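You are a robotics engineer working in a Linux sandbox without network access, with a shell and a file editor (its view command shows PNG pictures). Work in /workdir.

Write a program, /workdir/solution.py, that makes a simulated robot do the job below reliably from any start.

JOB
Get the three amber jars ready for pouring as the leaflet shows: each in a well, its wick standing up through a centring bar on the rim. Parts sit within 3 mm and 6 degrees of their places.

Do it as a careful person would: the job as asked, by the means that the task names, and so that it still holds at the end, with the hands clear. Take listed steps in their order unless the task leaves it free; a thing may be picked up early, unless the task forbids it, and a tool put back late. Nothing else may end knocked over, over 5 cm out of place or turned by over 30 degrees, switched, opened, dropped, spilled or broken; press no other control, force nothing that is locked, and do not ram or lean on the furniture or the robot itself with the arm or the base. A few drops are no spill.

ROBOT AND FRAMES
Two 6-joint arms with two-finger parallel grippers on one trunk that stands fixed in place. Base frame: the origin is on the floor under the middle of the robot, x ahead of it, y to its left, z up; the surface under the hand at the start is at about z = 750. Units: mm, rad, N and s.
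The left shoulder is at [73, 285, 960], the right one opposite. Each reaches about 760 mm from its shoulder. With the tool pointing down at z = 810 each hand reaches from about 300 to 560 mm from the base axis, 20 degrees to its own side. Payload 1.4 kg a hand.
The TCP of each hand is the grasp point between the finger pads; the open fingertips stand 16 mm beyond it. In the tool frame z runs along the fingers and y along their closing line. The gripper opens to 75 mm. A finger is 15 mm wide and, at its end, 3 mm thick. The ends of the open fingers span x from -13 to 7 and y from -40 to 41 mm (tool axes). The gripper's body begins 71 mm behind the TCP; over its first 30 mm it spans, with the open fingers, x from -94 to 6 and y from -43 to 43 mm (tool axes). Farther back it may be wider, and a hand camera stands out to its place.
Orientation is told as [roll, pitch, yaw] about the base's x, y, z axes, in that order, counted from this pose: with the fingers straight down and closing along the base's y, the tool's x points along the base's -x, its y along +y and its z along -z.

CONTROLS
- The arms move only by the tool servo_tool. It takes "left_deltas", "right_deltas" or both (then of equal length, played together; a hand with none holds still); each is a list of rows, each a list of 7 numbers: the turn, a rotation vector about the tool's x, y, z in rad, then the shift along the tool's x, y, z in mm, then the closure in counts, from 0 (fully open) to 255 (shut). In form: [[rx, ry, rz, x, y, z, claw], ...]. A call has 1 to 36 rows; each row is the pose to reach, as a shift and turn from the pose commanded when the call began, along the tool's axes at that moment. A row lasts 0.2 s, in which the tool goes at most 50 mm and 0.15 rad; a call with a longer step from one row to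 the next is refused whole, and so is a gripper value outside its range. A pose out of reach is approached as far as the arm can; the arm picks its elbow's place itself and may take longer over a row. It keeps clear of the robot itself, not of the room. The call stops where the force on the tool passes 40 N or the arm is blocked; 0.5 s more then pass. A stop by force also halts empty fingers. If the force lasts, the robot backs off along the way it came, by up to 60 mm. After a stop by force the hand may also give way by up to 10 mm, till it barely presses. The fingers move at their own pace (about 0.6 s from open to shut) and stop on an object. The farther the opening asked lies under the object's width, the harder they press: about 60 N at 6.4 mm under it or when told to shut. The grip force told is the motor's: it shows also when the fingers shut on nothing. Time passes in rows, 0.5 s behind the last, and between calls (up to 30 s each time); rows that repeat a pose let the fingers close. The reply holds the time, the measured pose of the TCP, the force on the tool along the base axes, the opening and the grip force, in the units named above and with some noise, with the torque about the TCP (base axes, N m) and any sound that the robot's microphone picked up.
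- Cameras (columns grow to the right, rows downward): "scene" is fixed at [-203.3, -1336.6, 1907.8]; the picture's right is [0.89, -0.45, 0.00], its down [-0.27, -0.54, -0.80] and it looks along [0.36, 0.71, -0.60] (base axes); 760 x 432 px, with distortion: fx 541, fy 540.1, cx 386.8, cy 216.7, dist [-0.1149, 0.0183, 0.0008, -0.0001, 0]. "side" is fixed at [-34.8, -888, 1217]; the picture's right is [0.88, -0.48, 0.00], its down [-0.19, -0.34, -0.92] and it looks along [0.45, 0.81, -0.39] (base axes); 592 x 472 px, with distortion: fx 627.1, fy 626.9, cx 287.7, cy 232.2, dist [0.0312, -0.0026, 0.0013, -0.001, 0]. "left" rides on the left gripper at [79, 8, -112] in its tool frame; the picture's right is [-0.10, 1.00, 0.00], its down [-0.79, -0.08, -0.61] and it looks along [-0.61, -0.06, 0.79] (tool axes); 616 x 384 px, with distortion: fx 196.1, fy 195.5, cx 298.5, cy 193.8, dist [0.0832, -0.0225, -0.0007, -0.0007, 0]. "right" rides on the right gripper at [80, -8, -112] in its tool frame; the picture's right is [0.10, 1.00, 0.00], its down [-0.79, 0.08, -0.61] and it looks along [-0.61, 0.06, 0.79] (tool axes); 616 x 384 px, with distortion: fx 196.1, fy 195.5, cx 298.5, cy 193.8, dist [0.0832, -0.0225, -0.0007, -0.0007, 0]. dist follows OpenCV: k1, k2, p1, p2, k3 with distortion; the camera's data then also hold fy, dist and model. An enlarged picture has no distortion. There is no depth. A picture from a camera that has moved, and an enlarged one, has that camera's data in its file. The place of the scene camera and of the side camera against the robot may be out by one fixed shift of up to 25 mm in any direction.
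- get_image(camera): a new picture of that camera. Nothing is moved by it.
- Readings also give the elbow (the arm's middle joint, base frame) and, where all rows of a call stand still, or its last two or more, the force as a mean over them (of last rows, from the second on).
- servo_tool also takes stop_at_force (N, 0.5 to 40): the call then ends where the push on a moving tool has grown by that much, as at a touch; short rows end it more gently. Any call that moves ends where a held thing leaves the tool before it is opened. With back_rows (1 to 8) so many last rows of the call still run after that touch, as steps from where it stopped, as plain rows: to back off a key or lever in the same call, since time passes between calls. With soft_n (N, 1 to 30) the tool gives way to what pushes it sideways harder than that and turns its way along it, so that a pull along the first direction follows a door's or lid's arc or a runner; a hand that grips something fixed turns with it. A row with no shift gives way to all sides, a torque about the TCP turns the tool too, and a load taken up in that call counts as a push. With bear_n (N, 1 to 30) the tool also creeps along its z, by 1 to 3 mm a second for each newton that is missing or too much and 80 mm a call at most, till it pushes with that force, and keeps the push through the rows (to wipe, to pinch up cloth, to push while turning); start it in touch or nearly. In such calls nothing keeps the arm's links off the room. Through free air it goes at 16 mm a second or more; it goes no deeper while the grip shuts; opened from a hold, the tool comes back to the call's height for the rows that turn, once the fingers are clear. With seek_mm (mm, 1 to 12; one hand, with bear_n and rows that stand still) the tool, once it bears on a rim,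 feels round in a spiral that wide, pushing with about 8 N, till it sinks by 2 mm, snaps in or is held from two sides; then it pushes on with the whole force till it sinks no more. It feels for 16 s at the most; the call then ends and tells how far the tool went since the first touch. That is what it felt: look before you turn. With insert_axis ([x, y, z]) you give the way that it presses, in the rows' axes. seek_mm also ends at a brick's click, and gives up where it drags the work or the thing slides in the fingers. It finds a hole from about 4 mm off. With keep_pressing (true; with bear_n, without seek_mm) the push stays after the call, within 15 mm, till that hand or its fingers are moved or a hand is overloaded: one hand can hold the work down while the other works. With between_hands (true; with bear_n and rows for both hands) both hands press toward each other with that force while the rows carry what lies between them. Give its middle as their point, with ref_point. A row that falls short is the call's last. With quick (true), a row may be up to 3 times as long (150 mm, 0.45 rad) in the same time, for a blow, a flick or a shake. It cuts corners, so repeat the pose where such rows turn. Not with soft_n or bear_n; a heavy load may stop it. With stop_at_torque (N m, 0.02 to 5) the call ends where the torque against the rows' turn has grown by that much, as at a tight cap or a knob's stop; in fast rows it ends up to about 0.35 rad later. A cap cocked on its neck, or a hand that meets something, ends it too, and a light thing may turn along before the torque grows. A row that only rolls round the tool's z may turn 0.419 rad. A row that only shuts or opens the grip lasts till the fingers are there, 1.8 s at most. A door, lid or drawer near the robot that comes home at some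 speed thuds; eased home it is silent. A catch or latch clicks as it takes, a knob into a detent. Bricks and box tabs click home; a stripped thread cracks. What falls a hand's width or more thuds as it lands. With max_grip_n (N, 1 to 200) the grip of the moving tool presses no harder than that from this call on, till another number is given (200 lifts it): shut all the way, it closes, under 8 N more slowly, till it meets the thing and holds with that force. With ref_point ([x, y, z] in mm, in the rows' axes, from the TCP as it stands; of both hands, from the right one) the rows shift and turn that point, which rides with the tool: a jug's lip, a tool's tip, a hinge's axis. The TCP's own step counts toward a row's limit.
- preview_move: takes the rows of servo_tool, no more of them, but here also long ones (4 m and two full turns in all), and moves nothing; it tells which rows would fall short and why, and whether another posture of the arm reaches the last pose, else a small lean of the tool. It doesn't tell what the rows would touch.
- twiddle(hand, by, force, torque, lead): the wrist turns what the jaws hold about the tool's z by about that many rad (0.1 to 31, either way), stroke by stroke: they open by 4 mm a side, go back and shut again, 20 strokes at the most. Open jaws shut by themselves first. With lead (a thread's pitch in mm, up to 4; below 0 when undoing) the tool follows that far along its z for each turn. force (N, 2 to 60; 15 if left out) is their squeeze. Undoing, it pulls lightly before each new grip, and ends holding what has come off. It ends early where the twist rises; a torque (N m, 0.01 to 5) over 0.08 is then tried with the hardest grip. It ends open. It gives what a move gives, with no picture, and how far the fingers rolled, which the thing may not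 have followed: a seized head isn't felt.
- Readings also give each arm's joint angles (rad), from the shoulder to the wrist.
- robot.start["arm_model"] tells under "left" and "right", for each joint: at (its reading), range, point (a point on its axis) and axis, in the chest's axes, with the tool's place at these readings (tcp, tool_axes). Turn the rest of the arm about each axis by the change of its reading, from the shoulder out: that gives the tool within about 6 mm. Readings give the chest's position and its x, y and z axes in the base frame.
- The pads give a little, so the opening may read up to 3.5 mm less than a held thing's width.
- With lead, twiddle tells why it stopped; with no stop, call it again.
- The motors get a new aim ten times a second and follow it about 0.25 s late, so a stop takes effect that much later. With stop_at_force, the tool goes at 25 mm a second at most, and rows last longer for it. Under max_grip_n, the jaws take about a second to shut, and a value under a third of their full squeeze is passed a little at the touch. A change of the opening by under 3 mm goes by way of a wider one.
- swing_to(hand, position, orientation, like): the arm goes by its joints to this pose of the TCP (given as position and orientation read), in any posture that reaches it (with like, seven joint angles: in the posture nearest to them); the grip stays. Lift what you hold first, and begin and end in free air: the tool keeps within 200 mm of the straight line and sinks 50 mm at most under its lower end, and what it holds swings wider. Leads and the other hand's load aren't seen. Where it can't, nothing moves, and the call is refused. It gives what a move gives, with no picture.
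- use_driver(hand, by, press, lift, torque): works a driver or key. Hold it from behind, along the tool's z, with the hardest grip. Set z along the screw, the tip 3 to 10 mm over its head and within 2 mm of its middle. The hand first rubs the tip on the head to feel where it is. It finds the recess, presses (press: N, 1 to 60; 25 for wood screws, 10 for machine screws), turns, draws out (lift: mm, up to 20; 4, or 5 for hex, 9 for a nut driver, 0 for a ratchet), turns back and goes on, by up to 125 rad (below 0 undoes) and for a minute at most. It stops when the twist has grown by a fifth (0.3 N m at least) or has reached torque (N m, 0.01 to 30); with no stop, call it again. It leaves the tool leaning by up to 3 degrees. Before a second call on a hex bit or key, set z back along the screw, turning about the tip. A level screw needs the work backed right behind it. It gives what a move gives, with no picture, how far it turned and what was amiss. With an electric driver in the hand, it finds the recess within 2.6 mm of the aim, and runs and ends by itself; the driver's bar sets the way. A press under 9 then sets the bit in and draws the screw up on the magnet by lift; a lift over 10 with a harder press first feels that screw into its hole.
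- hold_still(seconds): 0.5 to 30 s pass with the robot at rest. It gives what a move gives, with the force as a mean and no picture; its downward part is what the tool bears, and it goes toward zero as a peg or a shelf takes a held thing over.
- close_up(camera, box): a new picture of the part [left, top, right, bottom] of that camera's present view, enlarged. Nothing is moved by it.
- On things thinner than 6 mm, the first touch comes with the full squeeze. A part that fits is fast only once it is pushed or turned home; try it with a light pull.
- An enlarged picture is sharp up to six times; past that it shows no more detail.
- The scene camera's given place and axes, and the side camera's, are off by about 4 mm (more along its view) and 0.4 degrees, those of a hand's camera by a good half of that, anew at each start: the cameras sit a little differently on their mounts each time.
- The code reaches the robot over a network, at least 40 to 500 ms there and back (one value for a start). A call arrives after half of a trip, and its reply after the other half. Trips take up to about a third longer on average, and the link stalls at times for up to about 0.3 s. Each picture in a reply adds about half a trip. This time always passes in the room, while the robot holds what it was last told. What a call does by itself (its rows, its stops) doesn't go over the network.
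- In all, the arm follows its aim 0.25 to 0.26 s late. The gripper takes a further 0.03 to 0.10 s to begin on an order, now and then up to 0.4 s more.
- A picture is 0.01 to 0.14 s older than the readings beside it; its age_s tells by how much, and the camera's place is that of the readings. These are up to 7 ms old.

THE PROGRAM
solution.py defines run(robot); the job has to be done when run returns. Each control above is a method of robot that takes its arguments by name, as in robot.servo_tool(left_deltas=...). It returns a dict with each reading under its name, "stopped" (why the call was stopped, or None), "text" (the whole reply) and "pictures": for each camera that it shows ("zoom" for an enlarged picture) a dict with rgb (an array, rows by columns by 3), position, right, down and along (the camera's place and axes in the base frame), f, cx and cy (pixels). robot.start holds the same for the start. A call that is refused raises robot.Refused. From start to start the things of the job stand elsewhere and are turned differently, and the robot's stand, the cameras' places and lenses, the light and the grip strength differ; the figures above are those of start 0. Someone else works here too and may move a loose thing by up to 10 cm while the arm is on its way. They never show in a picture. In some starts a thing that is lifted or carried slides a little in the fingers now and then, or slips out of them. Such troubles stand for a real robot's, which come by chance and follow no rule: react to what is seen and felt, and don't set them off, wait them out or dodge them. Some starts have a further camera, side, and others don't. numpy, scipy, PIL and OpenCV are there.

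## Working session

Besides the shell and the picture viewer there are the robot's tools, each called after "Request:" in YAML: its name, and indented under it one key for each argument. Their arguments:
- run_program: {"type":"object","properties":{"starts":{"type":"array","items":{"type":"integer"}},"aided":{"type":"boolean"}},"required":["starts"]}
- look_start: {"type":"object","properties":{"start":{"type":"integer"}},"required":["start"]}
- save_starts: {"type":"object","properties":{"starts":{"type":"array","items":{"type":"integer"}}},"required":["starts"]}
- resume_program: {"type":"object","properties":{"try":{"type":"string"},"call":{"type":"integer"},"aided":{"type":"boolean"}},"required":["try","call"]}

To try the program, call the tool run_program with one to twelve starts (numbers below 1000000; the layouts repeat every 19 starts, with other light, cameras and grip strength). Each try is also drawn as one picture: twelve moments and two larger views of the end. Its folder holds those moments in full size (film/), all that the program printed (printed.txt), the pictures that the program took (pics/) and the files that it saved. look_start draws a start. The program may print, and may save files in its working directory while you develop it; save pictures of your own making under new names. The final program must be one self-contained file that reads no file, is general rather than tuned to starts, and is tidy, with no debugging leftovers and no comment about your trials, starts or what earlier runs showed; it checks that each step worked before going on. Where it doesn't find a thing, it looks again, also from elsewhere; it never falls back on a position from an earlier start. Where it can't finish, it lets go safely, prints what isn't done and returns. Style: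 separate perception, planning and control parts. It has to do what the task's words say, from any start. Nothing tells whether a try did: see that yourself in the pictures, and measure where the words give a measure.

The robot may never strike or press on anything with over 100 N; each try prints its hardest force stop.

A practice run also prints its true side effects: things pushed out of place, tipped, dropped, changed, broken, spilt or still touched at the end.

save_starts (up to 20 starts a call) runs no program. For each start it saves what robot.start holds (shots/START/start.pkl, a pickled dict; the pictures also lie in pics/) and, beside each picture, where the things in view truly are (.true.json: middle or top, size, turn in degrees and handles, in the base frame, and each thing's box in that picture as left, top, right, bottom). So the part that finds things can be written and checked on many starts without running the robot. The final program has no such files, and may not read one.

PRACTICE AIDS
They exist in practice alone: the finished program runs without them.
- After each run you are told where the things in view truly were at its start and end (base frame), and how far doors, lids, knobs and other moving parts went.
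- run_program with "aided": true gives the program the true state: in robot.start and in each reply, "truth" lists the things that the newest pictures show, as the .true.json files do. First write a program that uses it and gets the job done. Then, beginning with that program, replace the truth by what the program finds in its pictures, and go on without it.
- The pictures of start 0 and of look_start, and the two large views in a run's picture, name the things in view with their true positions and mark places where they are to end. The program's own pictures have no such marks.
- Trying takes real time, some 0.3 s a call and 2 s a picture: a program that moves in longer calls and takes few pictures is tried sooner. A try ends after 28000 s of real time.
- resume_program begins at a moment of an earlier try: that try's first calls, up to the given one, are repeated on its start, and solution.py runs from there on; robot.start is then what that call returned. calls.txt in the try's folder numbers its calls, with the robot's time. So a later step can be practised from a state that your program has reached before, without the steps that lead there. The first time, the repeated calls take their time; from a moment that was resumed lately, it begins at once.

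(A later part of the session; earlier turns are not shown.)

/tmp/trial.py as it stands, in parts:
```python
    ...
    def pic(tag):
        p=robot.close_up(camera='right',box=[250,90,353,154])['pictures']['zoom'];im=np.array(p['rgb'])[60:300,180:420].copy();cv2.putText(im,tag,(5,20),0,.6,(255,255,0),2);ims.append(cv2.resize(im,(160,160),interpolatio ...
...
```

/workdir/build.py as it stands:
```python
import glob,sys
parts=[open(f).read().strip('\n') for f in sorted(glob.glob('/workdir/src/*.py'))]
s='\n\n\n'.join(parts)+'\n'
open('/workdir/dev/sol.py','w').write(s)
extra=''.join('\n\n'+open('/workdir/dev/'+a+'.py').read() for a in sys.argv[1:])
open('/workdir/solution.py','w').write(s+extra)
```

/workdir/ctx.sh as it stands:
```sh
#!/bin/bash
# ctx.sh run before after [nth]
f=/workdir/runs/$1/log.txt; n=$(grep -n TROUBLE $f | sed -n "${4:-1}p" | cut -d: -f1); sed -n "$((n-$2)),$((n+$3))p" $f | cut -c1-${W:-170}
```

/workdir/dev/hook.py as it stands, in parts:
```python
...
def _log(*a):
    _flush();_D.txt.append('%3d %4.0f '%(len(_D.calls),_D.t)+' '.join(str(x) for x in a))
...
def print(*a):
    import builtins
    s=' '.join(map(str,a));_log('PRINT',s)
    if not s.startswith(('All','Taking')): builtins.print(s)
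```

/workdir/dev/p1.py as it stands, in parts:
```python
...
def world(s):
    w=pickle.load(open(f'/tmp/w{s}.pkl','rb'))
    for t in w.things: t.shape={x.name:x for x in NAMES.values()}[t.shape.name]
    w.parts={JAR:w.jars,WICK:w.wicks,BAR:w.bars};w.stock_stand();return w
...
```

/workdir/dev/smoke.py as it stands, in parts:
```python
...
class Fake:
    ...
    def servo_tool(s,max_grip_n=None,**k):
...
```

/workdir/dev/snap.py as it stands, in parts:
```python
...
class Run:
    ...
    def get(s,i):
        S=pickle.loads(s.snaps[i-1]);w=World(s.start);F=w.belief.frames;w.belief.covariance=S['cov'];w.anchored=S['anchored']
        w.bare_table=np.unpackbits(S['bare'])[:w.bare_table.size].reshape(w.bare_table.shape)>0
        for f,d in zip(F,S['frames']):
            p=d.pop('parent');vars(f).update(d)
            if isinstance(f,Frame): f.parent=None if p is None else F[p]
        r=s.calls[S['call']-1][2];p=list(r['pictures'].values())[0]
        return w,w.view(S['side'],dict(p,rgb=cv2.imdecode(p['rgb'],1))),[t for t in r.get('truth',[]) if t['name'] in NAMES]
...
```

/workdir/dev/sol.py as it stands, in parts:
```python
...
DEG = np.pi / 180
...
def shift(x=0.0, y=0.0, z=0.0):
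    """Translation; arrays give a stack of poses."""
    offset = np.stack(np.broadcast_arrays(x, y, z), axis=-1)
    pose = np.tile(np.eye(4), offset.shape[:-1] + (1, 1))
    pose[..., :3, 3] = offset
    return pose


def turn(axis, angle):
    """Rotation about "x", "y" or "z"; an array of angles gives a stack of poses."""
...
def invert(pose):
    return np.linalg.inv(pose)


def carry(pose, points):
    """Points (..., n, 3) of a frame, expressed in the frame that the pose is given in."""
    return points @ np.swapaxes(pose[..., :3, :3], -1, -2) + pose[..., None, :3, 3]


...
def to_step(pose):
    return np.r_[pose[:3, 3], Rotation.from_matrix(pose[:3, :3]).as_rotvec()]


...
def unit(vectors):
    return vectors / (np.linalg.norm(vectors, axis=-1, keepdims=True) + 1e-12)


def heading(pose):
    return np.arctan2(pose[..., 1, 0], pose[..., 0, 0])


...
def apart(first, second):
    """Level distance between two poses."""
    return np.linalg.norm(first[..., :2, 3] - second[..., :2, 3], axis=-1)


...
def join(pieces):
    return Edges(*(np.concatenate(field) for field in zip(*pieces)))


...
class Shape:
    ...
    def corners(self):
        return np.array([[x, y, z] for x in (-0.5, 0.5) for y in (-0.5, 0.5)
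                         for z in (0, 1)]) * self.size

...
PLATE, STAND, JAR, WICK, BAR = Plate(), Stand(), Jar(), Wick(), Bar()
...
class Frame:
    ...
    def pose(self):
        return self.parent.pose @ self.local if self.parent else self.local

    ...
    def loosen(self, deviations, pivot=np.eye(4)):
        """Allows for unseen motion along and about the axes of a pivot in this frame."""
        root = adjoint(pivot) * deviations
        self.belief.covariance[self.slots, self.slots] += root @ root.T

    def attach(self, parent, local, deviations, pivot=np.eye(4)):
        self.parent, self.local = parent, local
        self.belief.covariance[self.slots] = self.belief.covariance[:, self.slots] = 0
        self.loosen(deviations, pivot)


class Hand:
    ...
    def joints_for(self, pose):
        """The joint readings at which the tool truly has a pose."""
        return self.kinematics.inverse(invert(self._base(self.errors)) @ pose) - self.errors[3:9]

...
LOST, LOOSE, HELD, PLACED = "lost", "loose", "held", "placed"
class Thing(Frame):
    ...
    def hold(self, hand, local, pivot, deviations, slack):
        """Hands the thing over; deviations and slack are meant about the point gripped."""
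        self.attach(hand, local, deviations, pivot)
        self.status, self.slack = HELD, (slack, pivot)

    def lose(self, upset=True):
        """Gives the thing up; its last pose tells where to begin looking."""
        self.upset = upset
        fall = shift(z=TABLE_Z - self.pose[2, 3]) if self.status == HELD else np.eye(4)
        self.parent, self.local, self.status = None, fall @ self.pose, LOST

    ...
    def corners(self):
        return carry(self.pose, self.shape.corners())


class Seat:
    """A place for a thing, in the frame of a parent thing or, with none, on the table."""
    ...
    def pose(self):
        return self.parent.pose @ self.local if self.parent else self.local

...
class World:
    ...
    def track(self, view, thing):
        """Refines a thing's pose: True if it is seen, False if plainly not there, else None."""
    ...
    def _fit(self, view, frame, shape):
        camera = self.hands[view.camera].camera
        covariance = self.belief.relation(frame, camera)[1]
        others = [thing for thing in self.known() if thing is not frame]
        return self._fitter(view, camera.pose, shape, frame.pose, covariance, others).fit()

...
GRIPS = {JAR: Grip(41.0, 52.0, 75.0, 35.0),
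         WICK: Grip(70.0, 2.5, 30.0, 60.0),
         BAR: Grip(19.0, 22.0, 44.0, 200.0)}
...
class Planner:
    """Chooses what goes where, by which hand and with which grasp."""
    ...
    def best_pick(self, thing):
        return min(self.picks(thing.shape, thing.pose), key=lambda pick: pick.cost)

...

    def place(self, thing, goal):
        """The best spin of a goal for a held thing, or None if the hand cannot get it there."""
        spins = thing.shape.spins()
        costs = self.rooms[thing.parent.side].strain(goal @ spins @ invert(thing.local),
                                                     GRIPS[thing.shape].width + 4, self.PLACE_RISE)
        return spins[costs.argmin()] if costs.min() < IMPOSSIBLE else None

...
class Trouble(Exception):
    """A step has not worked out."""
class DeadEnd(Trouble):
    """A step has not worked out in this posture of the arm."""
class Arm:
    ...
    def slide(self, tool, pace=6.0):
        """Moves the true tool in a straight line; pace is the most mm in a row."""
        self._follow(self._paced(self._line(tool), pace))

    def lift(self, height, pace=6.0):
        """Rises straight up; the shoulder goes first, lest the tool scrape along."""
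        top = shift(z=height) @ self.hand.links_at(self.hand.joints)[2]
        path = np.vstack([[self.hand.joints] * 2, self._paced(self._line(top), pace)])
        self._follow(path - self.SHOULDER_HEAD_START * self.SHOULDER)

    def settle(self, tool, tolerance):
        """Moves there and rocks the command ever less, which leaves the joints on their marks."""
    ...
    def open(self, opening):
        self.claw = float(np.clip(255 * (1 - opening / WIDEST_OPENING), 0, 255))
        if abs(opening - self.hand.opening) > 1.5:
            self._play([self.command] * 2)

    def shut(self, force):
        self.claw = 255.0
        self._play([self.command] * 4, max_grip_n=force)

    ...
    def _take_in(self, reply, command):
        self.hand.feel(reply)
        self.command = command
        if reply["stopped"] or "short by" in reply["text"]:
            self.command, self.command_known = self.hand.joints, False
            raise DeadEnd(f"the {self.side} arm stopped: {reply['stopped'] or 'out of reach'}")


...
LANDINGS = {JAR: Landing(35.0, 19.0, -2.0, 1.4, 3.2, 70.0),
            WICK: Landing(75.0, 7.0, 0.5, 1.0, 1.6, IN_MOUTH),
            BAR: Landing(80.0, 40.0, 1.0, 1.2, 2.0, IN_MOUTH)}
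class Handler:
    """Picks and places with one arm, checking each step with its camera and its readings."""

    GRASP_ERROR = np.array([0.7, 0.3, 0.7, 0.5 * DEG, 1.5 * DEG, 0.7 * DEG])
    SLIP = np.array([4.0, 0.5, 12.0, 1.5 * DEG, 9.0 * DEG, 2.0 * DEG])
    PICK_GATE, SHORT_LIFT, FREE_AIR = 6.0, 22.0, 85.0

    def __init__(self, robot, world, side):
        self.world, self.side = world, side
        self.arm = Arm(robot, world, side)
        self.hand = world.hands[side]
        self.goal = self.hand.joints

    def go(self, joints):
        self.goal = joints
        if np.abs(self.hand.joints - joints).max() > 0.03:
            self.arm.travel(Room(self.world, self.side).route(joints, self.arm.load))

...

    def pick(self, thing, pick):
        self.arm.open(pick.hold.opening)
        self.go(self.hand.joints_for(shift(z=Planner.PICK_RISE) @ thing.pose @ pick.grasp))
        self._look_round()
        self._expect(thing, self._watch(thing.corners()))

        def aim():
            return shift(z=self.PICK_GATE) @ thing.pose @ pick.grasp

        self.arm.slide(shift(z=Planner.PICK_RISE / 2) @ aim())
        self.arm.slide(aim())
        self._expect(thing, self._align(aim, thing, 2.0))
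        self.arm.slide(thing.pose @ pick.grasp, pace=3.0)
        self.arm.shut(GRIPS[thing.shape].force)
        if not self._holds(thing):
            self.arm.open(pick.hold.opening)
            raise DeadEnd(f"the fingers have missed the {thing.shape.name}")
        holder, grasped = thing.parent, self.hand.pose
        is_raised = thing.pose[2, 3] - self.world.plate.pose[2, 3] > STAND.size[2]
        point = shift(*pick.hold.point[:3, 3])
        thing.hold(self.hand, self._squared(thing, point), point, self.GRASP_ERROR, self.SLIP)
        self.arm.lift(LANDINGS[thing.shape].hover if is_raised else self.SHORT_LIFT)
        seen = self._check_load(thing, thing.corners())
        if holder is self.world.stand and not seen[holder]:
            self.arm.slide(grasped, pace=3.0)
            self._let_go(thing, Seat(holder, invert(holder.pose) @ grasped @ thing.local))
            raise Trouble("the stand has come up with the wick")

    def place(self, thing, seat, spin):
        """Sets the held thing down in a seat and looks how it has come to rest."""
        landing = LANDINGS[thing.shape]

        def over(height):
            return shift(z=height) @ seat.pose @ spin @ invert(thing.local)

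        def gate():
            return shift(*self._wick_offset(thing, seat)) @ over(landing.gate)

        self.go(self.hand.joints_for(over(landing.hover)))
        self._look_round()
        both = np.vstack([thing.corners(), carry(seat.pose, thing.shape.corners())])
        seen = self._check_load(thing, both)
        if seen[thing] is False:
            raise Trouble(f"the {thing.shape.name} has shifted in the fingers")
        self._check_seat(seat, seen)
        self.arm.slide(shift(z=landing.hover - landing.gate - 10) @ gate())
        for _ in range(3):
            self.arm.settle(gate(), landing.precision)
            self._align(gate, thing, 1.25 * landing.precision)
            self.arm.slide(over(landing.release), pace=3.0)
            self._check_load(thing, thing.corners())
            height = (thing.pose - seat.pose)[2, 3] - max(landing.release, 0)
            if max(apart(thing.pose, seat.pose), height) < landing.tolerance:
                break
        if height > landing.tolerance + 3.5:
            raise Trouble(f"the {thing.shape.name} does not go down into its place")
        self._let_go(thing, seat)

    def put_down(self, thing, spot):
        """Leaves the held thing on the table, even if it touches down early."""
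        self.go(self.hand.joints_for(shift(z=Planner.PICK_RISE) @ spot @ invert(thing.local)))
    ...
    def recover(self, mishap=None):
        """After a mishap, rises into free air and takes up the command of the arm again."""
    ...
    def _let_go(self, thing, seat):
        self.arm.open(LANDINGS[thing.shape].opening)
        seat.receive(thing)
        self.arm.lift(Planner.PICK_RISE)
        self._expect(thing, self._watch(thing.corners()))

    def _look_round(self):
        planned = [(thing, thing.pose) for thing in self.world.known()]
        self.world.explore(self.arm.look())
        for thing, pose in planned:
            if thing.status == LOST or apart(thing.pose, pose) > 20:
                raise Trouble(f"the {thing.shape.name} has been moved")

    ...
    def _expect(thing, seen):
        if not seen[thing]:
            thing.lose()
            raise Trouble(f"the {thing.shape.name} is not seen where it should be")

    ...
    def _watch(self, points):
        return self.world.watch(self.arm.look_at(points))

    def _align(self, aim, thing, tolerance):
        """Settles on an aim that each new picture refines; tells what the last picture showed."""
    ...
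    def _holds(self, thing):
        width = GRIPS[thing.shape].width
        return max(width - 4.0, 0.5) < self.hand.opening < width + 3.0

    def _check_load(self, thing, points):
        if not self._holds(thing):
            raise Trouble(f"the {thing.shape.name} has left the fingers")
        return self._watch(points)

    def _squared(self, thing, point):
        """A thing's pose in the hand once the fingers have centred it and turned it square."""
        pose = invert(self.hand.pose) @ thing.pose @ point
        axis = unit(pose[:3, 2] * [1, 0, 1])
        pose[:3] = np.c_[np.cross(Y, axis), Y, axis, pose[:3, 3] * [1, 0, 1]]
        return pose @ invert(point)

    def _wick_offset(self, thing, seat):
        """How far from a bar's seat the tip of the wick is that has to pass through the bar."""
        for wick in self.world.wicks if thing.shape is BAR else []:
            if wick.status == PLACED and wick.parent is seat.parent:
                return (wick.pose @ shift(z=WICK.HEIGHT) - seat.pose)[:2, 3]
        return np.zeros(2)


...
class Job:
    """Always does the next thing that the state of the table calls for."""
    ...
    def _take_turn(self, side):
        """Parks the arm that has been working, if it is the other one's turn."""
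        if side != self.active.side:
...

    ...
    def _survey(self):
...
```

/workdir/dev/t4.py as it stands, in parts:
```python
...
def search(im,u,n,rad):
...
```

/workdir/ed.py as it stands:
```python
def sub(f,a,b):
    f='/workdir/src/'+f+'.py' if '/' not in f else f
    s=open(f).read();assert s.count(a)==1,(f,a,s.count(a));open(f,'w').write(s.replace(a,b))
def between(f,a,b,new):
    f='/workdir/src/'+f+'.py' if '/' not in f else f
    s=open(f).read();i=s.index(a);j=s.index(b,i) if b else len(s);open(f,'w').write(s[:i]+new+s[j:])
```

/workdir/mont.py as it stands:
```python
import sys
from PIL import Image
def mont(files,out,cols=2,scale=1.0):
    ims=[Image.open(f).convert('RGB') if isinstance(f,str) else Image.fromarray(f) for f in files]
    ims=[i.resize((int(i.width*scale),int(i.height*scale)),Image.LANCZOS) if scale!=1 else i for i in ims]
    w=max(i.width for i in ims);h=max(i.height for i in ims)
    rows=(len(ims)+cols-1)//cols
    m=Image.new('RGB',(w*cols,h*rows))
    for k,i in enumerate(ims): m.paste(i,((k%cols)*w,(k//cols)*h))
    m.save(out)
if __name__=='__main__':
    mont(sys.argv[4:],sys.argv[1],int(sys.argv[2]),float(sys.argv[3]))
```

View /workdir/runs/019_start60/seq.png

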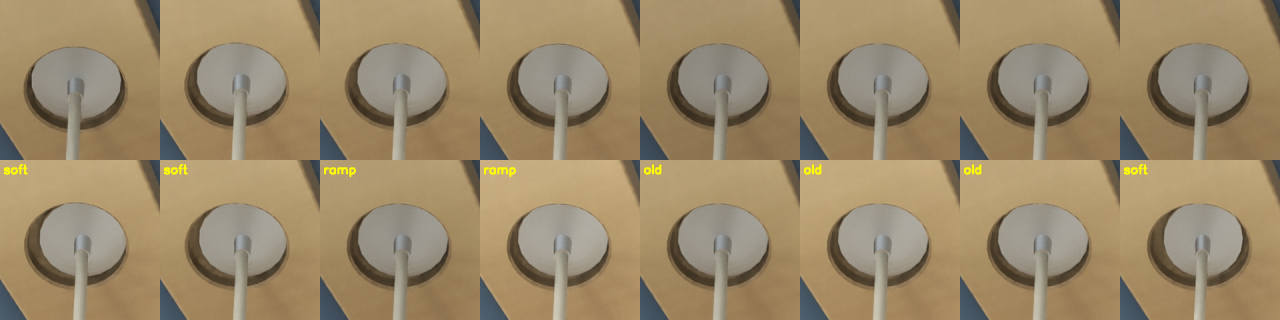

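```bash
cd /workdir; cat > /tmp/e.py <<'E'
from ed import *
sub('i_handler','''        if holder is self.world.stand and not seen[holder]:''','''        stand = self.world.stand
        if holder is stand and not (seen[stand] or self._watch(stand.corners())[stand]):''')
sub('i_handler','''Seat(holder, invert(holder.pose) @ grasped @ thing.local)''','''Seat(stand, invert(stand.pose) @ grasped @ thing.local)''')
E
PYTHONPATH=. python /tmp/e.py; cat > dev/wtest.py <<'E'
# development only: compares ways of closing on a wick
def _wt(job):
    job._survey();w=job.world;c=lambda o:255*(1-o/75);R=[]
    def rows(a,cl,**k): a.claw=cl[-1];a._take_in(a.robot.servo_tool(**{a.side+'_deltas':[[0]*6+[x] for x in cl]},**k),a.command)
    M=dict(old=lambda a:rows(a,[255]*4,max_grip_n=60),soft=lambda a:rows(a,[255]*4,max_grip_n=7),ramp=lambda a:rows(a,[c(o) for o in(18,11,7.5,6,5,4.3,3.7,3.1,2.5,1.9,1.2,.5,.3)],max_grip_n=200))
    for n in range(30):
        try:
            T=[t for t in (w.wicks[1],w.wicks[0],w.wicks[2]) if t.status==LOOSE and t.parent is w.stand]
            if not T: break
            t=T[0];p=Planner(w).best_pick(t);h=job._take_turn(p.side);a=h.arm;m=list(M)[n%3];off=shift(y=1.4*(-1)**n)
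            seat=Seat(w.stand,shift(STAND.POCKETS[w.wicks.index(t)],0,6)@turn('z',heading(t.local)))
            a.open(30)
            if n==0 or apart(h.hand.pose,t.pose)>15 or np.abs(h.hand.joints-h.hand.joints_for(shift(z=50)@seat.pose@p.grasp)).max()>.1: h.go(h.hand.joints_for(shift(z=50)@t.pose@p.grasp));h._look_round();h._expect(t,h._watch(t.corners()))
            aim=lambda:shift(z=6)@seat.pose@p.grasp@off
            a.slide(aim());h._expect(t,h._align(aim,t,1.5));a.slide(shift(z=-6)@aim(),pace=3.);h._watch(t.corners())
            y=(invert(h.hand.pose)@seat.pose)[1,3];q=h.hand.joints;s0=invert(w.plate.pose)@w.stand.pose;z=h.hand.pose[2,3];M[m](a);dq=1e3*(h.hand.joints-q);dz=h.hand.pose[2,3]-z;op=h.hand.opening
            pt=shift(z=70);t.hold(h.hand,h._squared(t,pt),pt,h.GRASP_ERROR,h.SLIP);a.lift(22);a.shut(60);seen=h._watch(np.vstack([t.corners(),w.stand.corners()]))
            mv=np.linalg.norm(carry(invert(w.plate.pose)@w.stand.pose,STAND.corners())-carry(s0,STAND.corners()),axis=1).max()
            gone=[x for x in T[1:] if seen[x] is False]
            for x in gone: x.lose()
            _log('RESULT',m,'y %.1f held %.1f wrist %.0f dz %.1f open %.1f moved %.1f'%(y,t.local[1,3],np.hypot(dq[3],dq[4]),dz,op,mv),seen[w.stand],len(gone))
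            spin=turn('z',heading(invert(seat.pose)@t.pose));over=lambda z=8:shift(z=z)@seat.pose@spin@invert(t.local)
            a.settle(over(),1.);h._align(over,t,.8);a.slide(over(1.5),pace=3.);h._let_go(t,Seat(w.stand,seat.local@spin))
        except job.mishaps as e:
            job.active.arm.open(30)
            job.active.recover(e)
Job.run=_wt
E
python build.py hook wtest; ./ctx.sh 017_start51 24 0 | cut -c1-140
```

```text
228         pic94 f550 bar1?:51/34e5
228  510   held (-0.5,0.5,-2.4) 
228  510 PLACE bar1 on jar0 (0.0,0.0,52.0)
231         pic95 f196 plate:96e1~4.3 stand:91e3~2.0
232         pic96 f437 plate:100e1 jar0:96e6~1.1 jar1:97e3 bar0:100e5 bar1:66/96~12.0 wick1:100e2 wick2:100e5
233  529     slide (-14.1,-1.1,2.6) miss (0.7,0.8,0.3) q [-2 -1  0 -4 -8 -2]
234  535     settle (-0.7,-0.8,-30.3) miss (-0.3,-1.1,-0.7) q [ 0 -1  4 -2  2  0]
235         pic97 f555 jar0:98e4~1.4 bar0:100e1 bar1:84/93~1.5 wick2:94e2
236  541     settle (-1.9,1.8,1.5) miss (-0.1,0.3,-0.4) q [ 1  2  1 -3  2 -1]
237         pic98 f555 jar0:98e3 bar0:100e1 bar1:72/98~3.5 wick2:100e2
238  547     settle (-3.6,-0.1,0.7) miss (0.1,-0.8,-0.4) q [-1 -1  3 -2 -1 -1]
239         pic99 f555 jar0:98e3 bar0:100e1 bar1:72/76 wick2:97e2
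240  553     slide (-1.1,0.6,-38.5) miss (5.0,3.7,10.5) q [ -1  -9  -5 -29  11   0]
241         pic100 f555 jar0:86/86e5 jar1:82/82e1 bar1:65/64 wick2?:56e1
242  560     settle (-4.8,-2.9,28.3) miss (-0.1,-0.4,-0.7) q [ 0  0  3 -3 -1 -1]
243         pic101 f555 jar0:96e3 bar0:100e1 bar1:73/96~1.9 wick2:97e2
244  566     settle (-2.0,0.9,0.7) miss (0.9,-0.2,0.5) q [-2  0 -1 -2  0 -2]
245         pic102 f555 jar0:96e3~1.2 bar0:93e1 bar1:74/75 wick2:85/100e3
246  572     slide (-2.4,-0.5,-39.7) miss (4.3,3.8,9.6) q [  0  -8  -3 -30   9   0]
247         pic103 f555 jar0:85/85e5 jar1:91e1 bar0:100e1 bar1:64/68 wick2?:42e1
248  578     settle (-4.0,-3.0,29.1) miss (-0.7,-0.6,-0.5) q [ 0 -1  3  1  0  1]
249         pic104 f555 jar0:98e3 bar0:85/75e1 bar1:74/74 wick2:80/97e3
250  584     slide (-0.6,0.5,-38.5) miss (4.2,4.3,9.6) q [  0  -8  -9 -17   7   2]
251         pic105 f555 jar0:85/85e5 jar1:91e1 bar0:92e1 bar1:62/90~1.7 wick2?:42e1
251  584 TROUBLE the centring bar does not go down into its place
```

Request:
run_program:
  starts: [0,3,4,12]
  aided: true

```text
start 0: the program ran to its end; ended at 1272 s after 558 calls; force stops 0; side effects: none; picture: runs/020_start0/film.png
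truly, at the start (base frame, mm): amber votive jar middle [487.0, 158.0, 779.0], turned 60.0 degrees; waxed votive wick middle [298.0, -349.0, 797.0], turned -70.0 degrees; teal centring bar middle [288.0, -217.0, 756.0], turned 103.0 degrees; amber votive jar middle [324.0, 129.0, 779.0], turned 97.0 degrees; waxed votive wick middle [355.0, -329.0, 797.0], turned -70.0 degrees; teal centring bar middle [561.0, -119.0, 756.0], turned 56.0 degrees; amber votive jar middle [576.0, 215.0, 779.0], turned -39.0 degrees; waxed votive wick middle [411.0, -308.0, 797.0], turned -70.0 degrees; teal centring bar middle [461.0, -478.0, 756.0], turned -15.0 degrees; wick stand middle [355.0, -329.0, 755.0], turned -70.0 degrees; cooling plate middle [415.0, -100.0, 762.0], turned -90.0 degrees
truly, at the end (base frame, mm): amber votive jar middle [487.0, 158.0, 779.0], turned 60.0 degrees; waxed votive wick middle [339.0, -364.0, 759.0], turned -108.0 degrees; teal centring bar middle [288.0, -217.0, 756.0], turned 103.0 degrees; amber votive jar middle [324.0, 129.0, 779.0], turned 97.0 degrees; waxed votive wick middle [392.0, -327.0, 763.0], turned -89.0 degrees; teal centring bar middle [561.0, -119.0, 756.0], turned 56.0 degrees; amber votive jar middle [576.0, 215.0, 779.0], turned -39.0 degrees; waxed votive wick middle [402.0, -307.0, 797.0], turned -65.0 degrees; teal centring bar middle [461.0, -478.0, 756.0], turned -15.0 degrees; wick stand middle [347.0, -330.0, 755.0], turned -68.0 degrees; cooling plate middle [415.0, -100.0, 762.0], turned -90.0 degrees; leaflet middle [740.0, -168.0, 883.0], turned -85.0 degrees

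start 3: the program ran to its end; ended at 1472 s after 587 calls; force stops 0; side effects: none; picture: runs/020_start3/film.png
truly, at the start (base frame, mm): amber votive jar middle [566.0, 238.0, 779.0], turned -130.0 degrees; waxed votive wick middle [408.0, -344.0, 797.0], turned -68.0 degrees; teal centring bar middle [600.0, -322.0, 756.0], turned -139.0 degrees; amber votive jar middle [627.0, -155.0, 779.0], turned -89.0 degrees; waxed votive wick middle [464.0, -322.0, 797.0], turned -68.0 degrees; teal centring bar middle [390.0, -108.0, 756.0], turned -111.0 degrees; amber votive jar middle [408.0, 117.0, 779.0], turned -161.0 degrees; waxed votive wick middle [520.0, -299.0, 797.0], turned -68.0 degrees; teal centring bar middle [674.0, -245.0, 756.0], turned 81.0 degrees; green plastic wax scraper middle [250.0, -730.0, 753.0], turned -85.0 degrees; yellow sponge middle [160.0, -730.0, 763.0]; cream jar candle middle [60.0, -715.0, 784.0], turned 180.0 degrees; cooling plate middle [515.0, -100.0, 762.0], turned -90.0 degrees; blue dried flower middle [332.0, -755.0, 756.0], turned -132.0 degrees; blue dried flower middle [360.0, -755.0, 756.0], turned -150.0 degrees; wick stand middle [464.0, -322.0, 755.0], turned -68.0 degrees
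truly, at the end (base frame, mm): amber votive jar middle [566.0, 238.0, 779.0], turned -130.0 degrees; waxed votive wick middle [402.0, -346.0, 797.0], turned -80.0 degrees; teal centring bar middle [600.0, -322.0, 756.0], turned -139.0 degrees; amber votive jar middle [627.0, -155.0, 779.0], turned -89.0 degrees; waxed votive wick middle [506.0, -317.0, 763.0], turned -83.0 degrees; teal centring bar middle [390.0, -108.0, 756.0], turned -111.0 degrees; amber votive jar middle [408.0, 117.0, 779.0], turned -161.0 degrees; waxed votive wick middle [514.0, -301.0, 797.0], turned -80.0 degrees; teal centring bar middle [674.0, -245.0, 756.0], turned 81.0 degrees; wick stand middle [458.0, -324.0, 755.0], turned -69.0 degrees; cooling plate middle [515.0, -100.0, 762.0], turned -90.0 degrees; blue dried flower middle [388.0, -754.0, 756.0], turned -161.0 degrees; green plastic wax scraper middle [250.0, -730.0, 753.0], turned -85.0 degrees; blue dried flower middle [360.0, -755.0, 756.0], turned -150.0 degrees; yellow dried flower middle [502.0, -744.0, 756.0], turned -103.0 degrees; blue dried flower middle [332.0, -755.0, 756.0], turned -132.0 degrees

start 4: the program ran to its end; ended at 1244 s after 544 calls; force stops 0; side effects: none; picture: runs/020_start4/film.png
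truly, at the start (base frame, mm): amber votive jar middle [321.0, 234.0, 779.0], turned 53.0 degrees; waxed votive wick middle [406.0, -225.0, 797.0], turned -93.0 degrees; teal centring bar middle [317.0, -68.0, 756.0], turned -122.0 degrees; amber votive jar middle [355.0, 142.0, 779.0], turned -88.0 degrees; waxed votive wick middle [466.0, -229.0, 797.0], turned -93.0 degrees; teal centring bar middle [387.0, -29.0, 756.0], turned -97.0 degrees; amber votive jar middle [468.0, 264.0, 779.0], turned 59.0 degrees; waxed votive wick middle [526.0, -232.0, 797.0], turned -93.0 degrees; teal centring bar middle [480.0, -401.0, 756.0], turned -38.0 degrees; cooling plate middle [465.0, -50.0, 762.0], turned -90.0 degrees; green plastic wax scraper middle [200.0, -680.0, 753.0], turned -85.0 degrees; blue dried flower middle [282.0, -705.0, 756.0], turned -132.0 degrees; yellow sponge middle [110.0, -680.0, 763.0]; blue dried flower middle [310.0, -705.0, 756.0], turned -150.0 degrees; blue dried flower middle [297.0, -720.0, 761.0], turned -172.0 degrees; blue flower box lid middle [308.0, -750.0, 792.0], turned to -0.0 degrees (shut 0.0, open 115.0)
truly, at the end (base frame, mm): amber votive jar middle [321.0, 234.0, 779.0], turned 53.0 degrees; waxed votive wick middle [391.0, -227.0, 797.0], turned -93.0 degrees; teal centring bar middle [317.0, -68.0, 756.0], turned -122.0 degrees; amber votive jar middle [355.0, 142.0, 779.0], turned -88.0 degrees; waxed votive wick middle [449.0, -231.0, 797.0], turned -103.0 degrees; teal centring bar middle [387.0, -29.0, 756.0], turned -97.0 degrees; amber votive jar middle [468.0, 264.0, 779.0], turned 59.0 degrees; waxed votive wick middle [510.0, -233.0, 797.0], turned -93.0 degrees; teal centring bar middle [480.0, -401.0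, 756.0], turned -38.0 degrees; wick stand middle [450.0, -230.0, 755.0], turned -93.0 degrees; cooling plate middle [465.0, -50.0, 762.0], turned -90.0 degrees; leaflet middle [729.0, -61.0, 883.0], turned -95.0 degrees
truly, parts that move: blue flower box lid turns from 0 (shut) to 115 (open) degrees: -0 at the start, -0 to -0 on the way, -0 at the end

start 12: the program ran to its end; ended at 1135 s after 463 calls; force stops 0; side effects: none; picture: runs/020_start12/film.png
truly, at the start (base frame, mm): amber votive jar middle [453.0, 120.0, 779.0], turned 122.0 degrees; waxed votive wick middle [429.0, -208.0, 797.0], turned -110.0 degrees; teal centring bar middle [515.0, -439.0, 756.0], turned 39.0 degrees; amber votive jar middle [675.0, 117.0, 779.0], turned -135.0 degrees; waxed votive wick middle [485.0, -228.0, 797.0], turned -110.0 degrees; teal centring bar middle [665.0, -266.0, 756.0], turned 120.0 degrees; amber votive jar middle [433.0, 217.0, 779.0], turned -168.0 degrees; waxed votive wick middle [542.0, -248.0, 797.0], turned -110.0 degrees; teal centring bar middle [561.0, -324.0, 756.0], turned 138.0 degrees; wick stand middle [485.0, -228.0, 755.0], turned -110.0 degrees; cooling plate middle [565.0, 0.0, 762.0], turned -90.0 degrees; green plastic wax scraper middle [300.0, -630.0, 753.0], turned -85.0 degrees; yellow sponge middle [210.0, -630.0, 763.0]; blue dried flower middle [382.0, -655.0, 756.0], turned -132.0 degrees
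truly, at the end (base frame, mm): amber votive jar middle [453.0, 120.0, 779.0], turned 122.0 degrees; waxed votive wick middle [453.0, -178.0, 758.0], turned -64.0 degrees; teal centring bar middle [515.0, -439.0, 756.0], turned 39.0 degrees; amber votive jar middle [675.0, 117.0, 779.0], turned -135.0 degrees; waxed votive wick middle [506.0, -194.0, 758.0], turned -54.0 degrees; teal centring bar middle [665.0, -266.0, 756.0], turned 120.0 degrees; amber votive jar middle [433.0, 217.0, 779.0], turned -168.0 degrees; waxed votive wick middle [524.0, -240.0, 797.0], turned -108.0 degrees; teal centring bar middle [561.0, -324.0, 756.0], turned 138.0 degrees; wick stand middle [467.0, -216.0, 755.0], turned -108.0 degrees; cooling plate middle [565.0, 0.0, 762.0], turned -90.0 degrees; leaflet middle [881.0, -26.0, 883.0], turned -84.0 degrees; yellow dried flower middle [552.0, -644.0, 756.0], turned -103.0 degrees; yellow dried flower middle [580.0, -645.0, 756.0], turned -138.0 degrees; blue dried flower middle [438.0, -654.0, 756.0], turned -161.0 degrees; yellow dried flower middle [608.0, -645.0, 756.0], turned -136.0 degrees
```

```bash
cd /workdir; grep -h "TROUBLE\|CRASH" runs/020*/log.txt | cut -c1-100; grep -h RESULT runs/020*/log.txt | awk '{m=$4; n[m]++; e=$6-$8; e=e<0?-e:e; y[m]+=e; w[m]+=$10; mv[m]+=$16; if($10>8||$16>3.5||$18>0||$17!="True") print} END{for(m in n) print m,n[m],"off",y[m]/n[m],"wrist",w[m]/n[m],"moved",mv[m]/n[m]}' | cut -c1-100
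```

```text
 71  168 TROUBLE the wick is not seen where it should be
282  633 TROUBLE the wick is not seen where it should be
 97  255 TROUBLE the wick is not seen where it should be
136  337 TROUBLE the wick is not seen where it should be
463 1134 TROUBLE the wick is not seen where it should be
567 1426 TROUBLE the wick is not seen where it should be
361  883 RESULT soft y 2.8 held -0.1 wrist 3 dz 0.6 open 1.6 moved 0.0 None 0
378  923 RESULT ramp y -0.4 held -0.1 wrist 9 dz 0.5 open 1.2 moved 0.1 None 0
396  967 RESULT old y 1.8 held -0.1 wrist 7 dz 0.3 open 1.2 moved 0.1 None 0
415 1017 RESULT soft y 0.1 held -0.2 wrist 7 dz 0.4 open 1.6 moved 0.2 None 0
435 1070 RESULT ramp y 2.3 held -0.0 wrist 17 dz 2.3 open 1.2 moved 0.1 None 0
453 1112 RESULT old y -0.9 held 1.4 wrist 10 dz 1.4 open 1.2 moved 0.1 None 0
225  554 RESULT soft y -2.0 held 0.1 wrist 1 dz 1.0 open 1.9 moved 5.1 True 0
ramp 36 off 1.07778 wrist 2.33333 moved 0.291667
soft 37 off 1.08378 wrist 1.72973 moved 0.189189
old 37 off 1.22973 wrist 2.16216 moved 0.121622
```

```bash
cd /workdir; grep -B1 "RESULT.*None" runs/020*/log.txt | head -5 | cut -c1-150; n=$(grep -B1 "RESULT.*None" runs/020_start12/log.txt | head -1 | grep -o "pic[0-9]*" | tr -d pic); python mont.py /tmp/a.png 3 0.8 runs/020_start12/ov$n.jpg runs/017_start51/ov093.jpg runs/017_start51/ov094.jpg runs/017_start51/ov096.jpg runs/017_start51/ov099.jpg runs/017_start51/ov100.jpg; sed -n '/PICK bar1/,+14p' runs/017_start51/log.txt | head -16 | cut -c1-140
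```

```text
runs/020_start12/log.txt-361         pic127 f369 plate:100e5~1.0 stand?:3/50e6 bar0:98e6 bar2:96e5 wick2:67/67
runs/020_start12/log.txt:361  883 RESULT soft y 2.8 held -0.1 wrist 3 dz 0.6 open 1.6 moved 0.0 None 0
--
runs/020_start12/log.txt-378         pic133 f369 plate:100e5~1.2 stand?:1/48e6 bar0:100e6 bar2:97e6 wick2:71/82
runs/020_start12/log.txt:378  923 RESULT ramp y -0.4 held -0.1 wrist 9 dz 0.5 open 1.2 moved 0.1 None 0
215  483 PICK bar1 right (690.6,-410.3,749.9) tilt 0 cost 3.8 lean 45 q [-0.2  1.3  0.8  0.4  1.2 -0.4] open 64 
218         pic90 f196 stand:94e2~1.7 bar1:74/85~1.8
219         pic91 f559 bar1:96~1.9
220  495     slide (7.0,-2.6,-13.3) miss (0.2,0.8,-1.3) q [ 1  3  0 -2 -1 -1]
221  497     slide (-0.2,-0.8,-23.7) miss (-2.5,0.6,-3.6) q [ 0  1  7  3 -1  0]
222         pic92 f553 bar1:94
223  503     settle (3.2,-1.1,3.5) miss (-0.8,1.3,-2.6) q [ 1  5 -2  2 -2  0]
224         pic93 f554 bar1:94~1.3
225  505     slide (1.2,-0.1,-3.4) miss (0.2,0.1,0.2) q [1 0 0 0 2 0]
226  507     shut 21.3
227  510     lift 22 went (1.5,-0.9,27.2)
228         pic94 f550 bar1?:51/34e5
228  510   held (-0.5,0.5,-2.4) 
228  510 PLACE bar1 on jar0 (0.0,0.0,52.0)
231         pic95 f196 plate:96e1~4.3 stand:91e3~2.0
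314  767 PICK bar1 left (381.1,-30.9,750.0) tilt 0 cost 1.0 lean 25 q [0.8 0.7 1.8 0.2 1.7 0.2] open 44 
```

View /tmp/a.png

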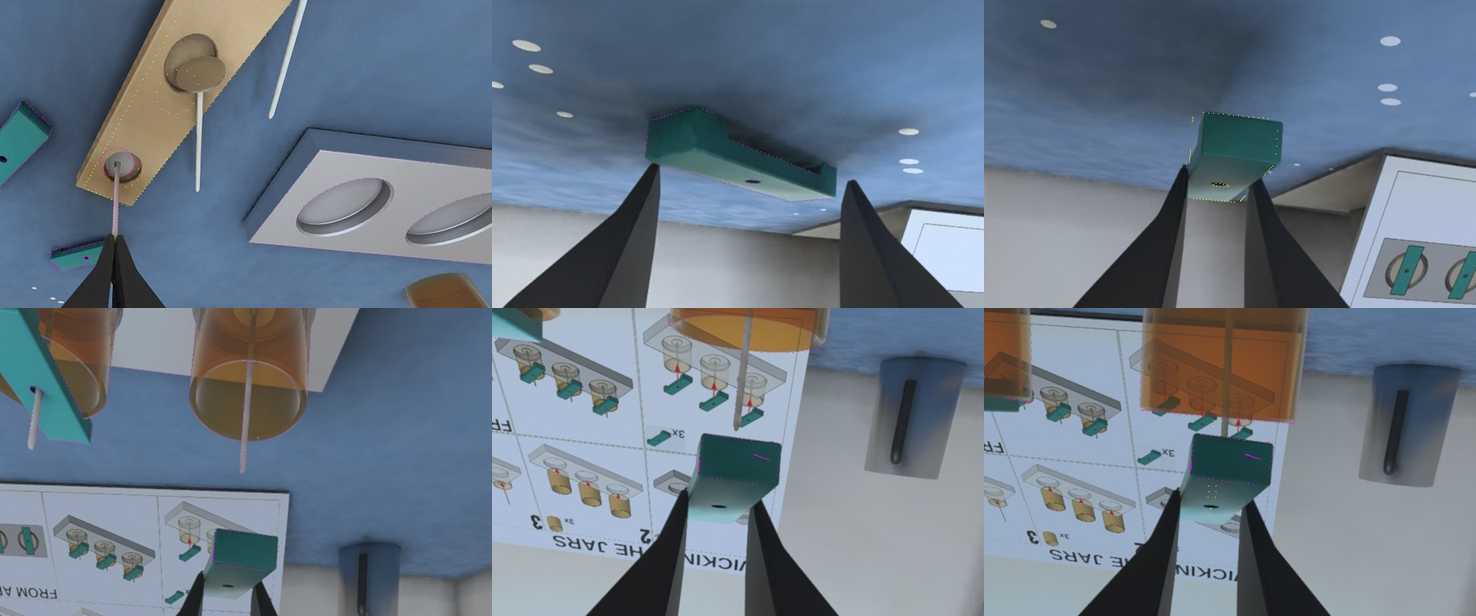

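```bash
cd /workdir/dev; python - <<'E'
from snap import *
r=Run('017_start51')
for k in (94,95,97,98,99,100,103,106,108,112,116,120,124,126):
    w,v,T=r.get(k);t=w.bars[1]
    if k==94: l0=t.local;piv=t.slack[1]
    if t.status==HELD: print(k,to_step(invert(l0@piv)@t.local@piv)*[1,1,1,57,57,57])
print(piv)
E
cd ..; grep -n "RESULT\|stand[?!]" runs/020_start12/log.txt | tail -22 | cut -c1-110 | head -8; python mont.py /tmp/a.png 4 0.6 runs/020_start12/ov{126,131,133,139}.jpg
```

```text
94 [-0.  0.  0.  0.  0.  0.]
95 [-0.  0.  0.  0.  0.  0.]
97 [  8.6   2.6 -12.3   2.   18.7  -0.3]
98 [ 10.    2.7 -13.6   1.8  20.1  -0.2]
99 [ 13.3   2.7 -14.8   1.2  20.   -0.3]
100 [ 13.4   2.6 -15.    1.6  20.1  -0.3]
103 [ 15.8   2.3 -15.8   1.7  20.2  -0.4]
106 [ 17.2   2.1 -15.4   1.3  18.9  -0.3]
108 [ 17.7   2.  -15.7   1.4  19.1  -0.4]
112 [ 17.5   1.8 -16.4   1.7  20.3  -0.5]
116 [ 18.5   1.4 -15.7   1.5  18.8  -0.6]
120 [ 17.4   1.2 -14.8   1.5  17.8  -0.7]
124 [ 17.    1.  -15.3   1.5  18.7  -0.8]
126 [ 16.7   0.9 -15.4   1.5  19.   -0.7]
[[ 1.  0.  0.  0.]
 [ 0.  1.  0.  0.]
 [ 0.  0.  1. 19.]
 [ 0.  0.  0.  1.]]
276:346  852 RESULT old y -1.3 held -0.0 wrist 0 dz -0.1 open 1.2 moved 0.0 True 0
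288:361         pic127 f369 plate:100e5~1.0 stand?:3/50e6 bar0:98e6 bar2:96e5 wick2:67/67
289:361  883 RESULT soft y 2.8 held -0.1 wrist 3 dz 0.6 open 1.6 moved 0.0 None 0
291:363         pic128 f555 plate:100e0 stand?:0/41e3 bar0:98e6 bar2:83/86 wick2:67/52
303:378         pic133 f369 plate:100e5~1.2 stand?:1/48e6 bar0:100e6 bar2:97e6 wick2:71/82
304:378  923 RESULT ramp y -0.4 held -0.1 wrist 9 dz 0.5 open 1.2 moved 0.1 None 0
308:383         pic135 f555 plate:100e0 stand?:0/35e3 bar0:20/96e5~8.0 bar2:22/88~5.3 wick2:70/54
318:396         pic139 f374 plate:100e5 stand?:3/47e6 bar0:93 bar2:95e3 wick2:71/79~1.2
```

View /tmp/a.png

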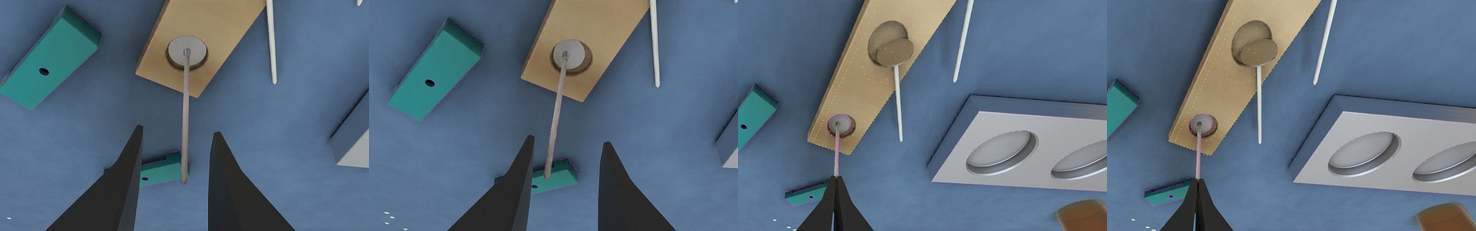

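```bash
cd /workdir; cat > /tmp/e.py <<'E'
from ed import *
between('i_handler','    def pick(self','    def place(self','''    def pick(self, thing, pick):
        """Takes a thing up and looks how it sits in the fingers."""
        stand, grip = self.world.stand, GRIPS[thing.shape]
        in_pocket = thing.parent is stand

        def aim():
            return thing.pose @ pick.grasp

        def gate():
            return shift(z=self.PICK_GATE) @ aim()

        self.arm.open(pick.hold.opening)
        self.go(self.hand.joints_for(shift(z=Planner.PICK_RISE) @ aim()))
        self._look_round()
        self._expect(thing, self._watch(thing.corners()))
        self.arm.slide(shift(z=Planner.PICK_RISE / 2) @ gate())
        if in_pocket:
            self.arm.settle(aim(), self.POCKET_PRECISION)
            self._expect(thing, self._align(aim, thing, self.POCKET_PRECISION))
        else:
            self.arm.slide(gate())
            self._expect(thing, self._align(gate, thing, self.PICK_PRECISION))
            self.arm.slide(aim(), pace=3.0)
        self.arm.shut(self.LIGHT_GRIP if in_pocket else grip.force)
        if not self._holds(thing):
            self.arm.open(pick.hold.opening)
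            raise DeadEnd(f"the fingers have missed the {thing.shape.name}")
        is_raised = thing.pose[2, 3] - self.world.plate.pose[2, 3] > STAND.size[2]
        grasped = self.hand.pose
        self._take_over(thing, shift(*pick.hold.point[:3, 3]))
        self.arm.lift(LANDINGS[thing.shape].hover if is_raised else self.SHORT_LIFT)
        if in_pocket:
            self.arm.shut(grip.force)
        seen = self._check_load(thing, thing.corners())
        if in_pocket and not (seen[stand] or self._watch(stand.corners())[stand]):
            self.arm.slide(grasped, pace=3.0)
            self._let_go(thing, Seat(stand, invert(stand.pose) @ grasped @ thing.local))
            raise Trouble("the stand has come up with the wick")

''')
sub('i_handler','''    PICK_GATE, SHORT_LIFT, FREE_AIR = 6.0, 22.0, 85.0
''','''    PICK_GATE, PICK_PRECISION, SHORT_LIFT, FREE_AIR = 6.0, 2.0, 22.0, 85.0
    # A tab wedges in its pocket if the closing fingers force it to one side.
    POCKET_PRECISION, LIGHT_GRIP = 1.0, 7.0
''')
between('i_handler','    def _squared','    def _wick_offset','''    def _take_over(self, thing, point):
        """The fingers centre a thing and turn it square, though maybe not all the way."""
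        before = invert(self.hand.pose) @ thing.pose @ point
        axis = unit(before[:3, 2] * [1, 0, 1])
        after = shift(*before[:3, 3] * [1, 0, 1])
        after[:3, :3] = np.c_[np.cross(Y, axis), Y, axis]
        swing = np.linalg.norm(to_step(invert(before) @ after)[3:])
        thing.hold(self.hand, after @ invert(point), point,
                   self.GRASP_ERROR + swing * self.ERROR_PER_SWING, self.SLIP)

''')
sub('i_handler','''    SLIP = np''','''    ERROR_PER_SWING = np.array([2.5, 0.5, 0.5, 0.1, 0.03, 0.15])
    SLIP = np''')
sub('i_handler','''            if max(apart(thing.pose, seat.pose), height) < landing.tolerance:
                break
        if height > landing.tolerance + 3.5:
            raise Trouble(f"the {thing.shape.name} does not go down into its place")
''','''            if height > landing.tolerance + 3.5:
                thing.loosen(*thing.slack)
                raise Trouble(f"the {thing.shape.name} does not go down into its place")
            if max(apart(thing.pose, seat.pose), height) < landing.tolerance:
                break
''')
E
PYTHONPATH=. python /tmp/e.py; python build.py hook; cd dev; cat > bh.py <<'E'
# re-estimates held bars with the swing error
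from snap import *
import re
for d in sorted(sum((glob.glob('/workdir/runs/%s*'%a) for a in sys.argv[1:]),[])):
    n=os.path.basename(d);L=open(d+'/log.txt').read().split('\n');r=None
    for i,l in enumerate(L):
        if (m:=re.search(r'PICK bar(\d) .*lean (\d+).* open (\d+)',l)) and (int(m[3])>52 or int(m[2])>35):
            r=r or Run(n);j=next(j for j in range(i,len(L)) if ' shut ' in L[j]);P=[]
            for x in L[j:]:
                if 'lift 50' in x or 'TROUBLE' in x: break
                if (q:=re.search(r'pic(\d+) f(\d+)',x)) and int(q[2])>250: P.append(int(q[1]))
            sw=(int(m[3])-44)/25;out=[]
            for k in P[:3]:
                w,v,T=r.get(k);t=w.bars[int(m[1])]
                if k==P[0]: l0=t.local;piv=t.slack[1];t.attach(t.parent,l0,Handler.GRASP_ERROR+sw*Handler.ERROR_PER_SWING,piv)
                else: t.attach(t.parent,loc,np.zeros(6));w.belief.covariance[t.slots,t.slots]=cov
                f=w._fit(v,t,BAR);w.track(v,t);loc,cov=t.local,w.belief.covariance[t.slots,t.slots].copy();out.append('%d'%(100*f.support if f else 0))
            print(n[1:3]+n[9:],'lean',m[2],'skew %.0f'%(sw/DEG),'/'.join(out),to_step(invert(l0@piv)@loc@piv)*[1,1,1,57,57,57],'sd',np.sqrt(np.diag(cov))[:3])
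E
python bh.py 015 016 017
```

```text
1541 lean 45 skew 30 89/90/75 [ 5.  -0.2  0.4  0.2  0.2  1.4] sd [1.  0.2 0.3]
1542 lean 40 skew 16 100/95/88 [ 0.2 -0.4 -0.3  0.8 -0.9  1.4] sd [0.5 0.1 0.2]
1545 lean 10 skew 30 91/91/92 [-2.6 -0.1 -0.5 -0.2 -0.5 -0. ] sd [0.3 0.2 0.4]
1546 lean 50 skew 16 100/100 [ 2.6  0.4  0.8 -1.9 -0.1  0.3] sd [0.6 0.2 0.2]
1612 lean 40 skew 30 100/94/100 [ 5.1  0.2 -0.6 -0.2 -0.6 -0. ] sd [0.5 0.1 0.2]
168 lean 50 skew 16 100 [ 1.5  0.2  0.6 -0.3 -0.2  0.8] sd [1.  0.2 0.3]
1750 lean 40 skew 30 100/100/100 [ 7.2 -0.  -0.5  0.  -0.2 -0.9] sd [0.6 0.1 0.2]
1751 lean 45 skew 46 95/94/88 [ 5.9 -0.4 -0.5  0.7  0.4 -5.2] sd [0.7 0.2 0.2]
1754 lean 50 skew 16 90/77/98 [ 0.3  0.8 -3.5 -1.7  7.1 -0.6] sd [0.9 0.1 0.2]
1760 lean 45 skew 30 98/80/92 [ 8.3 -0.1  0.3  1.5 -0.5 -0.7] sd [0.7 0.1 0.2]
1761 lean 40 skew 16 100/97/93 [ 4.1 -0.1 -0.6 -0.2 -0.7  0.7] sd [0.5 0.1 0.2]
```

```bash
cd /workdir; sed -i 's/ERROR_PER_SWING = np.array(\[2.5,/ERROR_PER_SWING = np.array([8.0,/' src/i_handler.py; python build.py hook; cd dev; cat > la.py <<'E'
# landings: attempts per place and the jumps of the held thing
import glob,re,sys,collections,os
import numpy as np
C=collections.Counter();M=collections.defaultdict(list)
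for d in sorted(sum((glob.glob('/workdir/runs/%s*'%a) for a in sys.argv[1:]),[])):
    cur=None
    for l in open(d+'/log.txt'):
        if m:=re.search(r'PLACE (\D+)(\d)',l): cur=m[1];name=m[1]+m[2];n=-1;blocked=0;J=[]
        elif cur and (m:=re.search(r'slide .* miss \(([^)]*)\)',l)): n+=1;blocked+=n>0 and eval(m[1])[2]>6
        elif cur and ('PLACED' in l or 'TROUBLE' in l):
            C[cur,n,blocked]+=1
            if 'PLACED' in l: M[cur].append(float(l.split()[4]))
            if J: print(os.path.basename(d),J)
            cur=None
        elif cur and (m:=re.search(name+r'[:?!]\S*',l)) and (m[0][len(name)]!=':' or '~' in m[0] and float(m[0].split('~')[1])>3): J.append(l.split()[1]+' '+m[0])
print(sorted(C.items()));print({k:np.percentile(v,[50,90,100]).round(2).tolist() for k,v in M.items()})
E
python la.py 015 017 | cut -c1-250
```

```text
015_start39 ['pic41 jar1?:45/44', 'pic42 jar1?:45/57', 'pic43 jar1?:31/30e4']
015_start41 ['pic18 jar1?:49/54e4', 'pic20 jar1?:54/55e4']
015_start42 ['pic17 jar2:25/86~5.3']
015_start45 ['pic39 jar2?:59/56e4']
015_start47 ['pic25 jar2?:59/58']
017_start50 ['pic26 jar1:16/83~6.5']
017_start51 ['pic96 bar1:66/96~12.0', 'pic98 bar1:72/98~3.5']
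017_start55 ['pic16 jar0:29/91~4.1']
017_start58 ['pic44 jar1?:52/53', 'pic45 jar1?:52/53', 'pic46 jar1?:40/49e4']
017_start60 ['pic19 jar1?:59/56e4']
[(('bar', -1, 0), 1), (('bar', 1, 0), 67), (('bar', 2, 0), 4), (('bar', 3, 3), 3), (('jar', 1, 0), 58), (('jar', 2, 0), 8), (('jar', 3, 0), 7), (('wick', 1, 0), 64), (('wick', 2, 0), 7), (('wick', 3, 0), 1)]
{'jar': [0.31, 0.54, 0.7], 'wick': [0.27, 0.45, 0.62], 'bar': [0.26, 0.43, 0.63]}
```

```bash
cd /workdir; python mont.py /tmp/a.png 3 0.8 runs/015_start39/ov041.jpg runs/015_start41/ov018.jpg runs/017_start58/ov045.jpg
```

```text
(no output)
```

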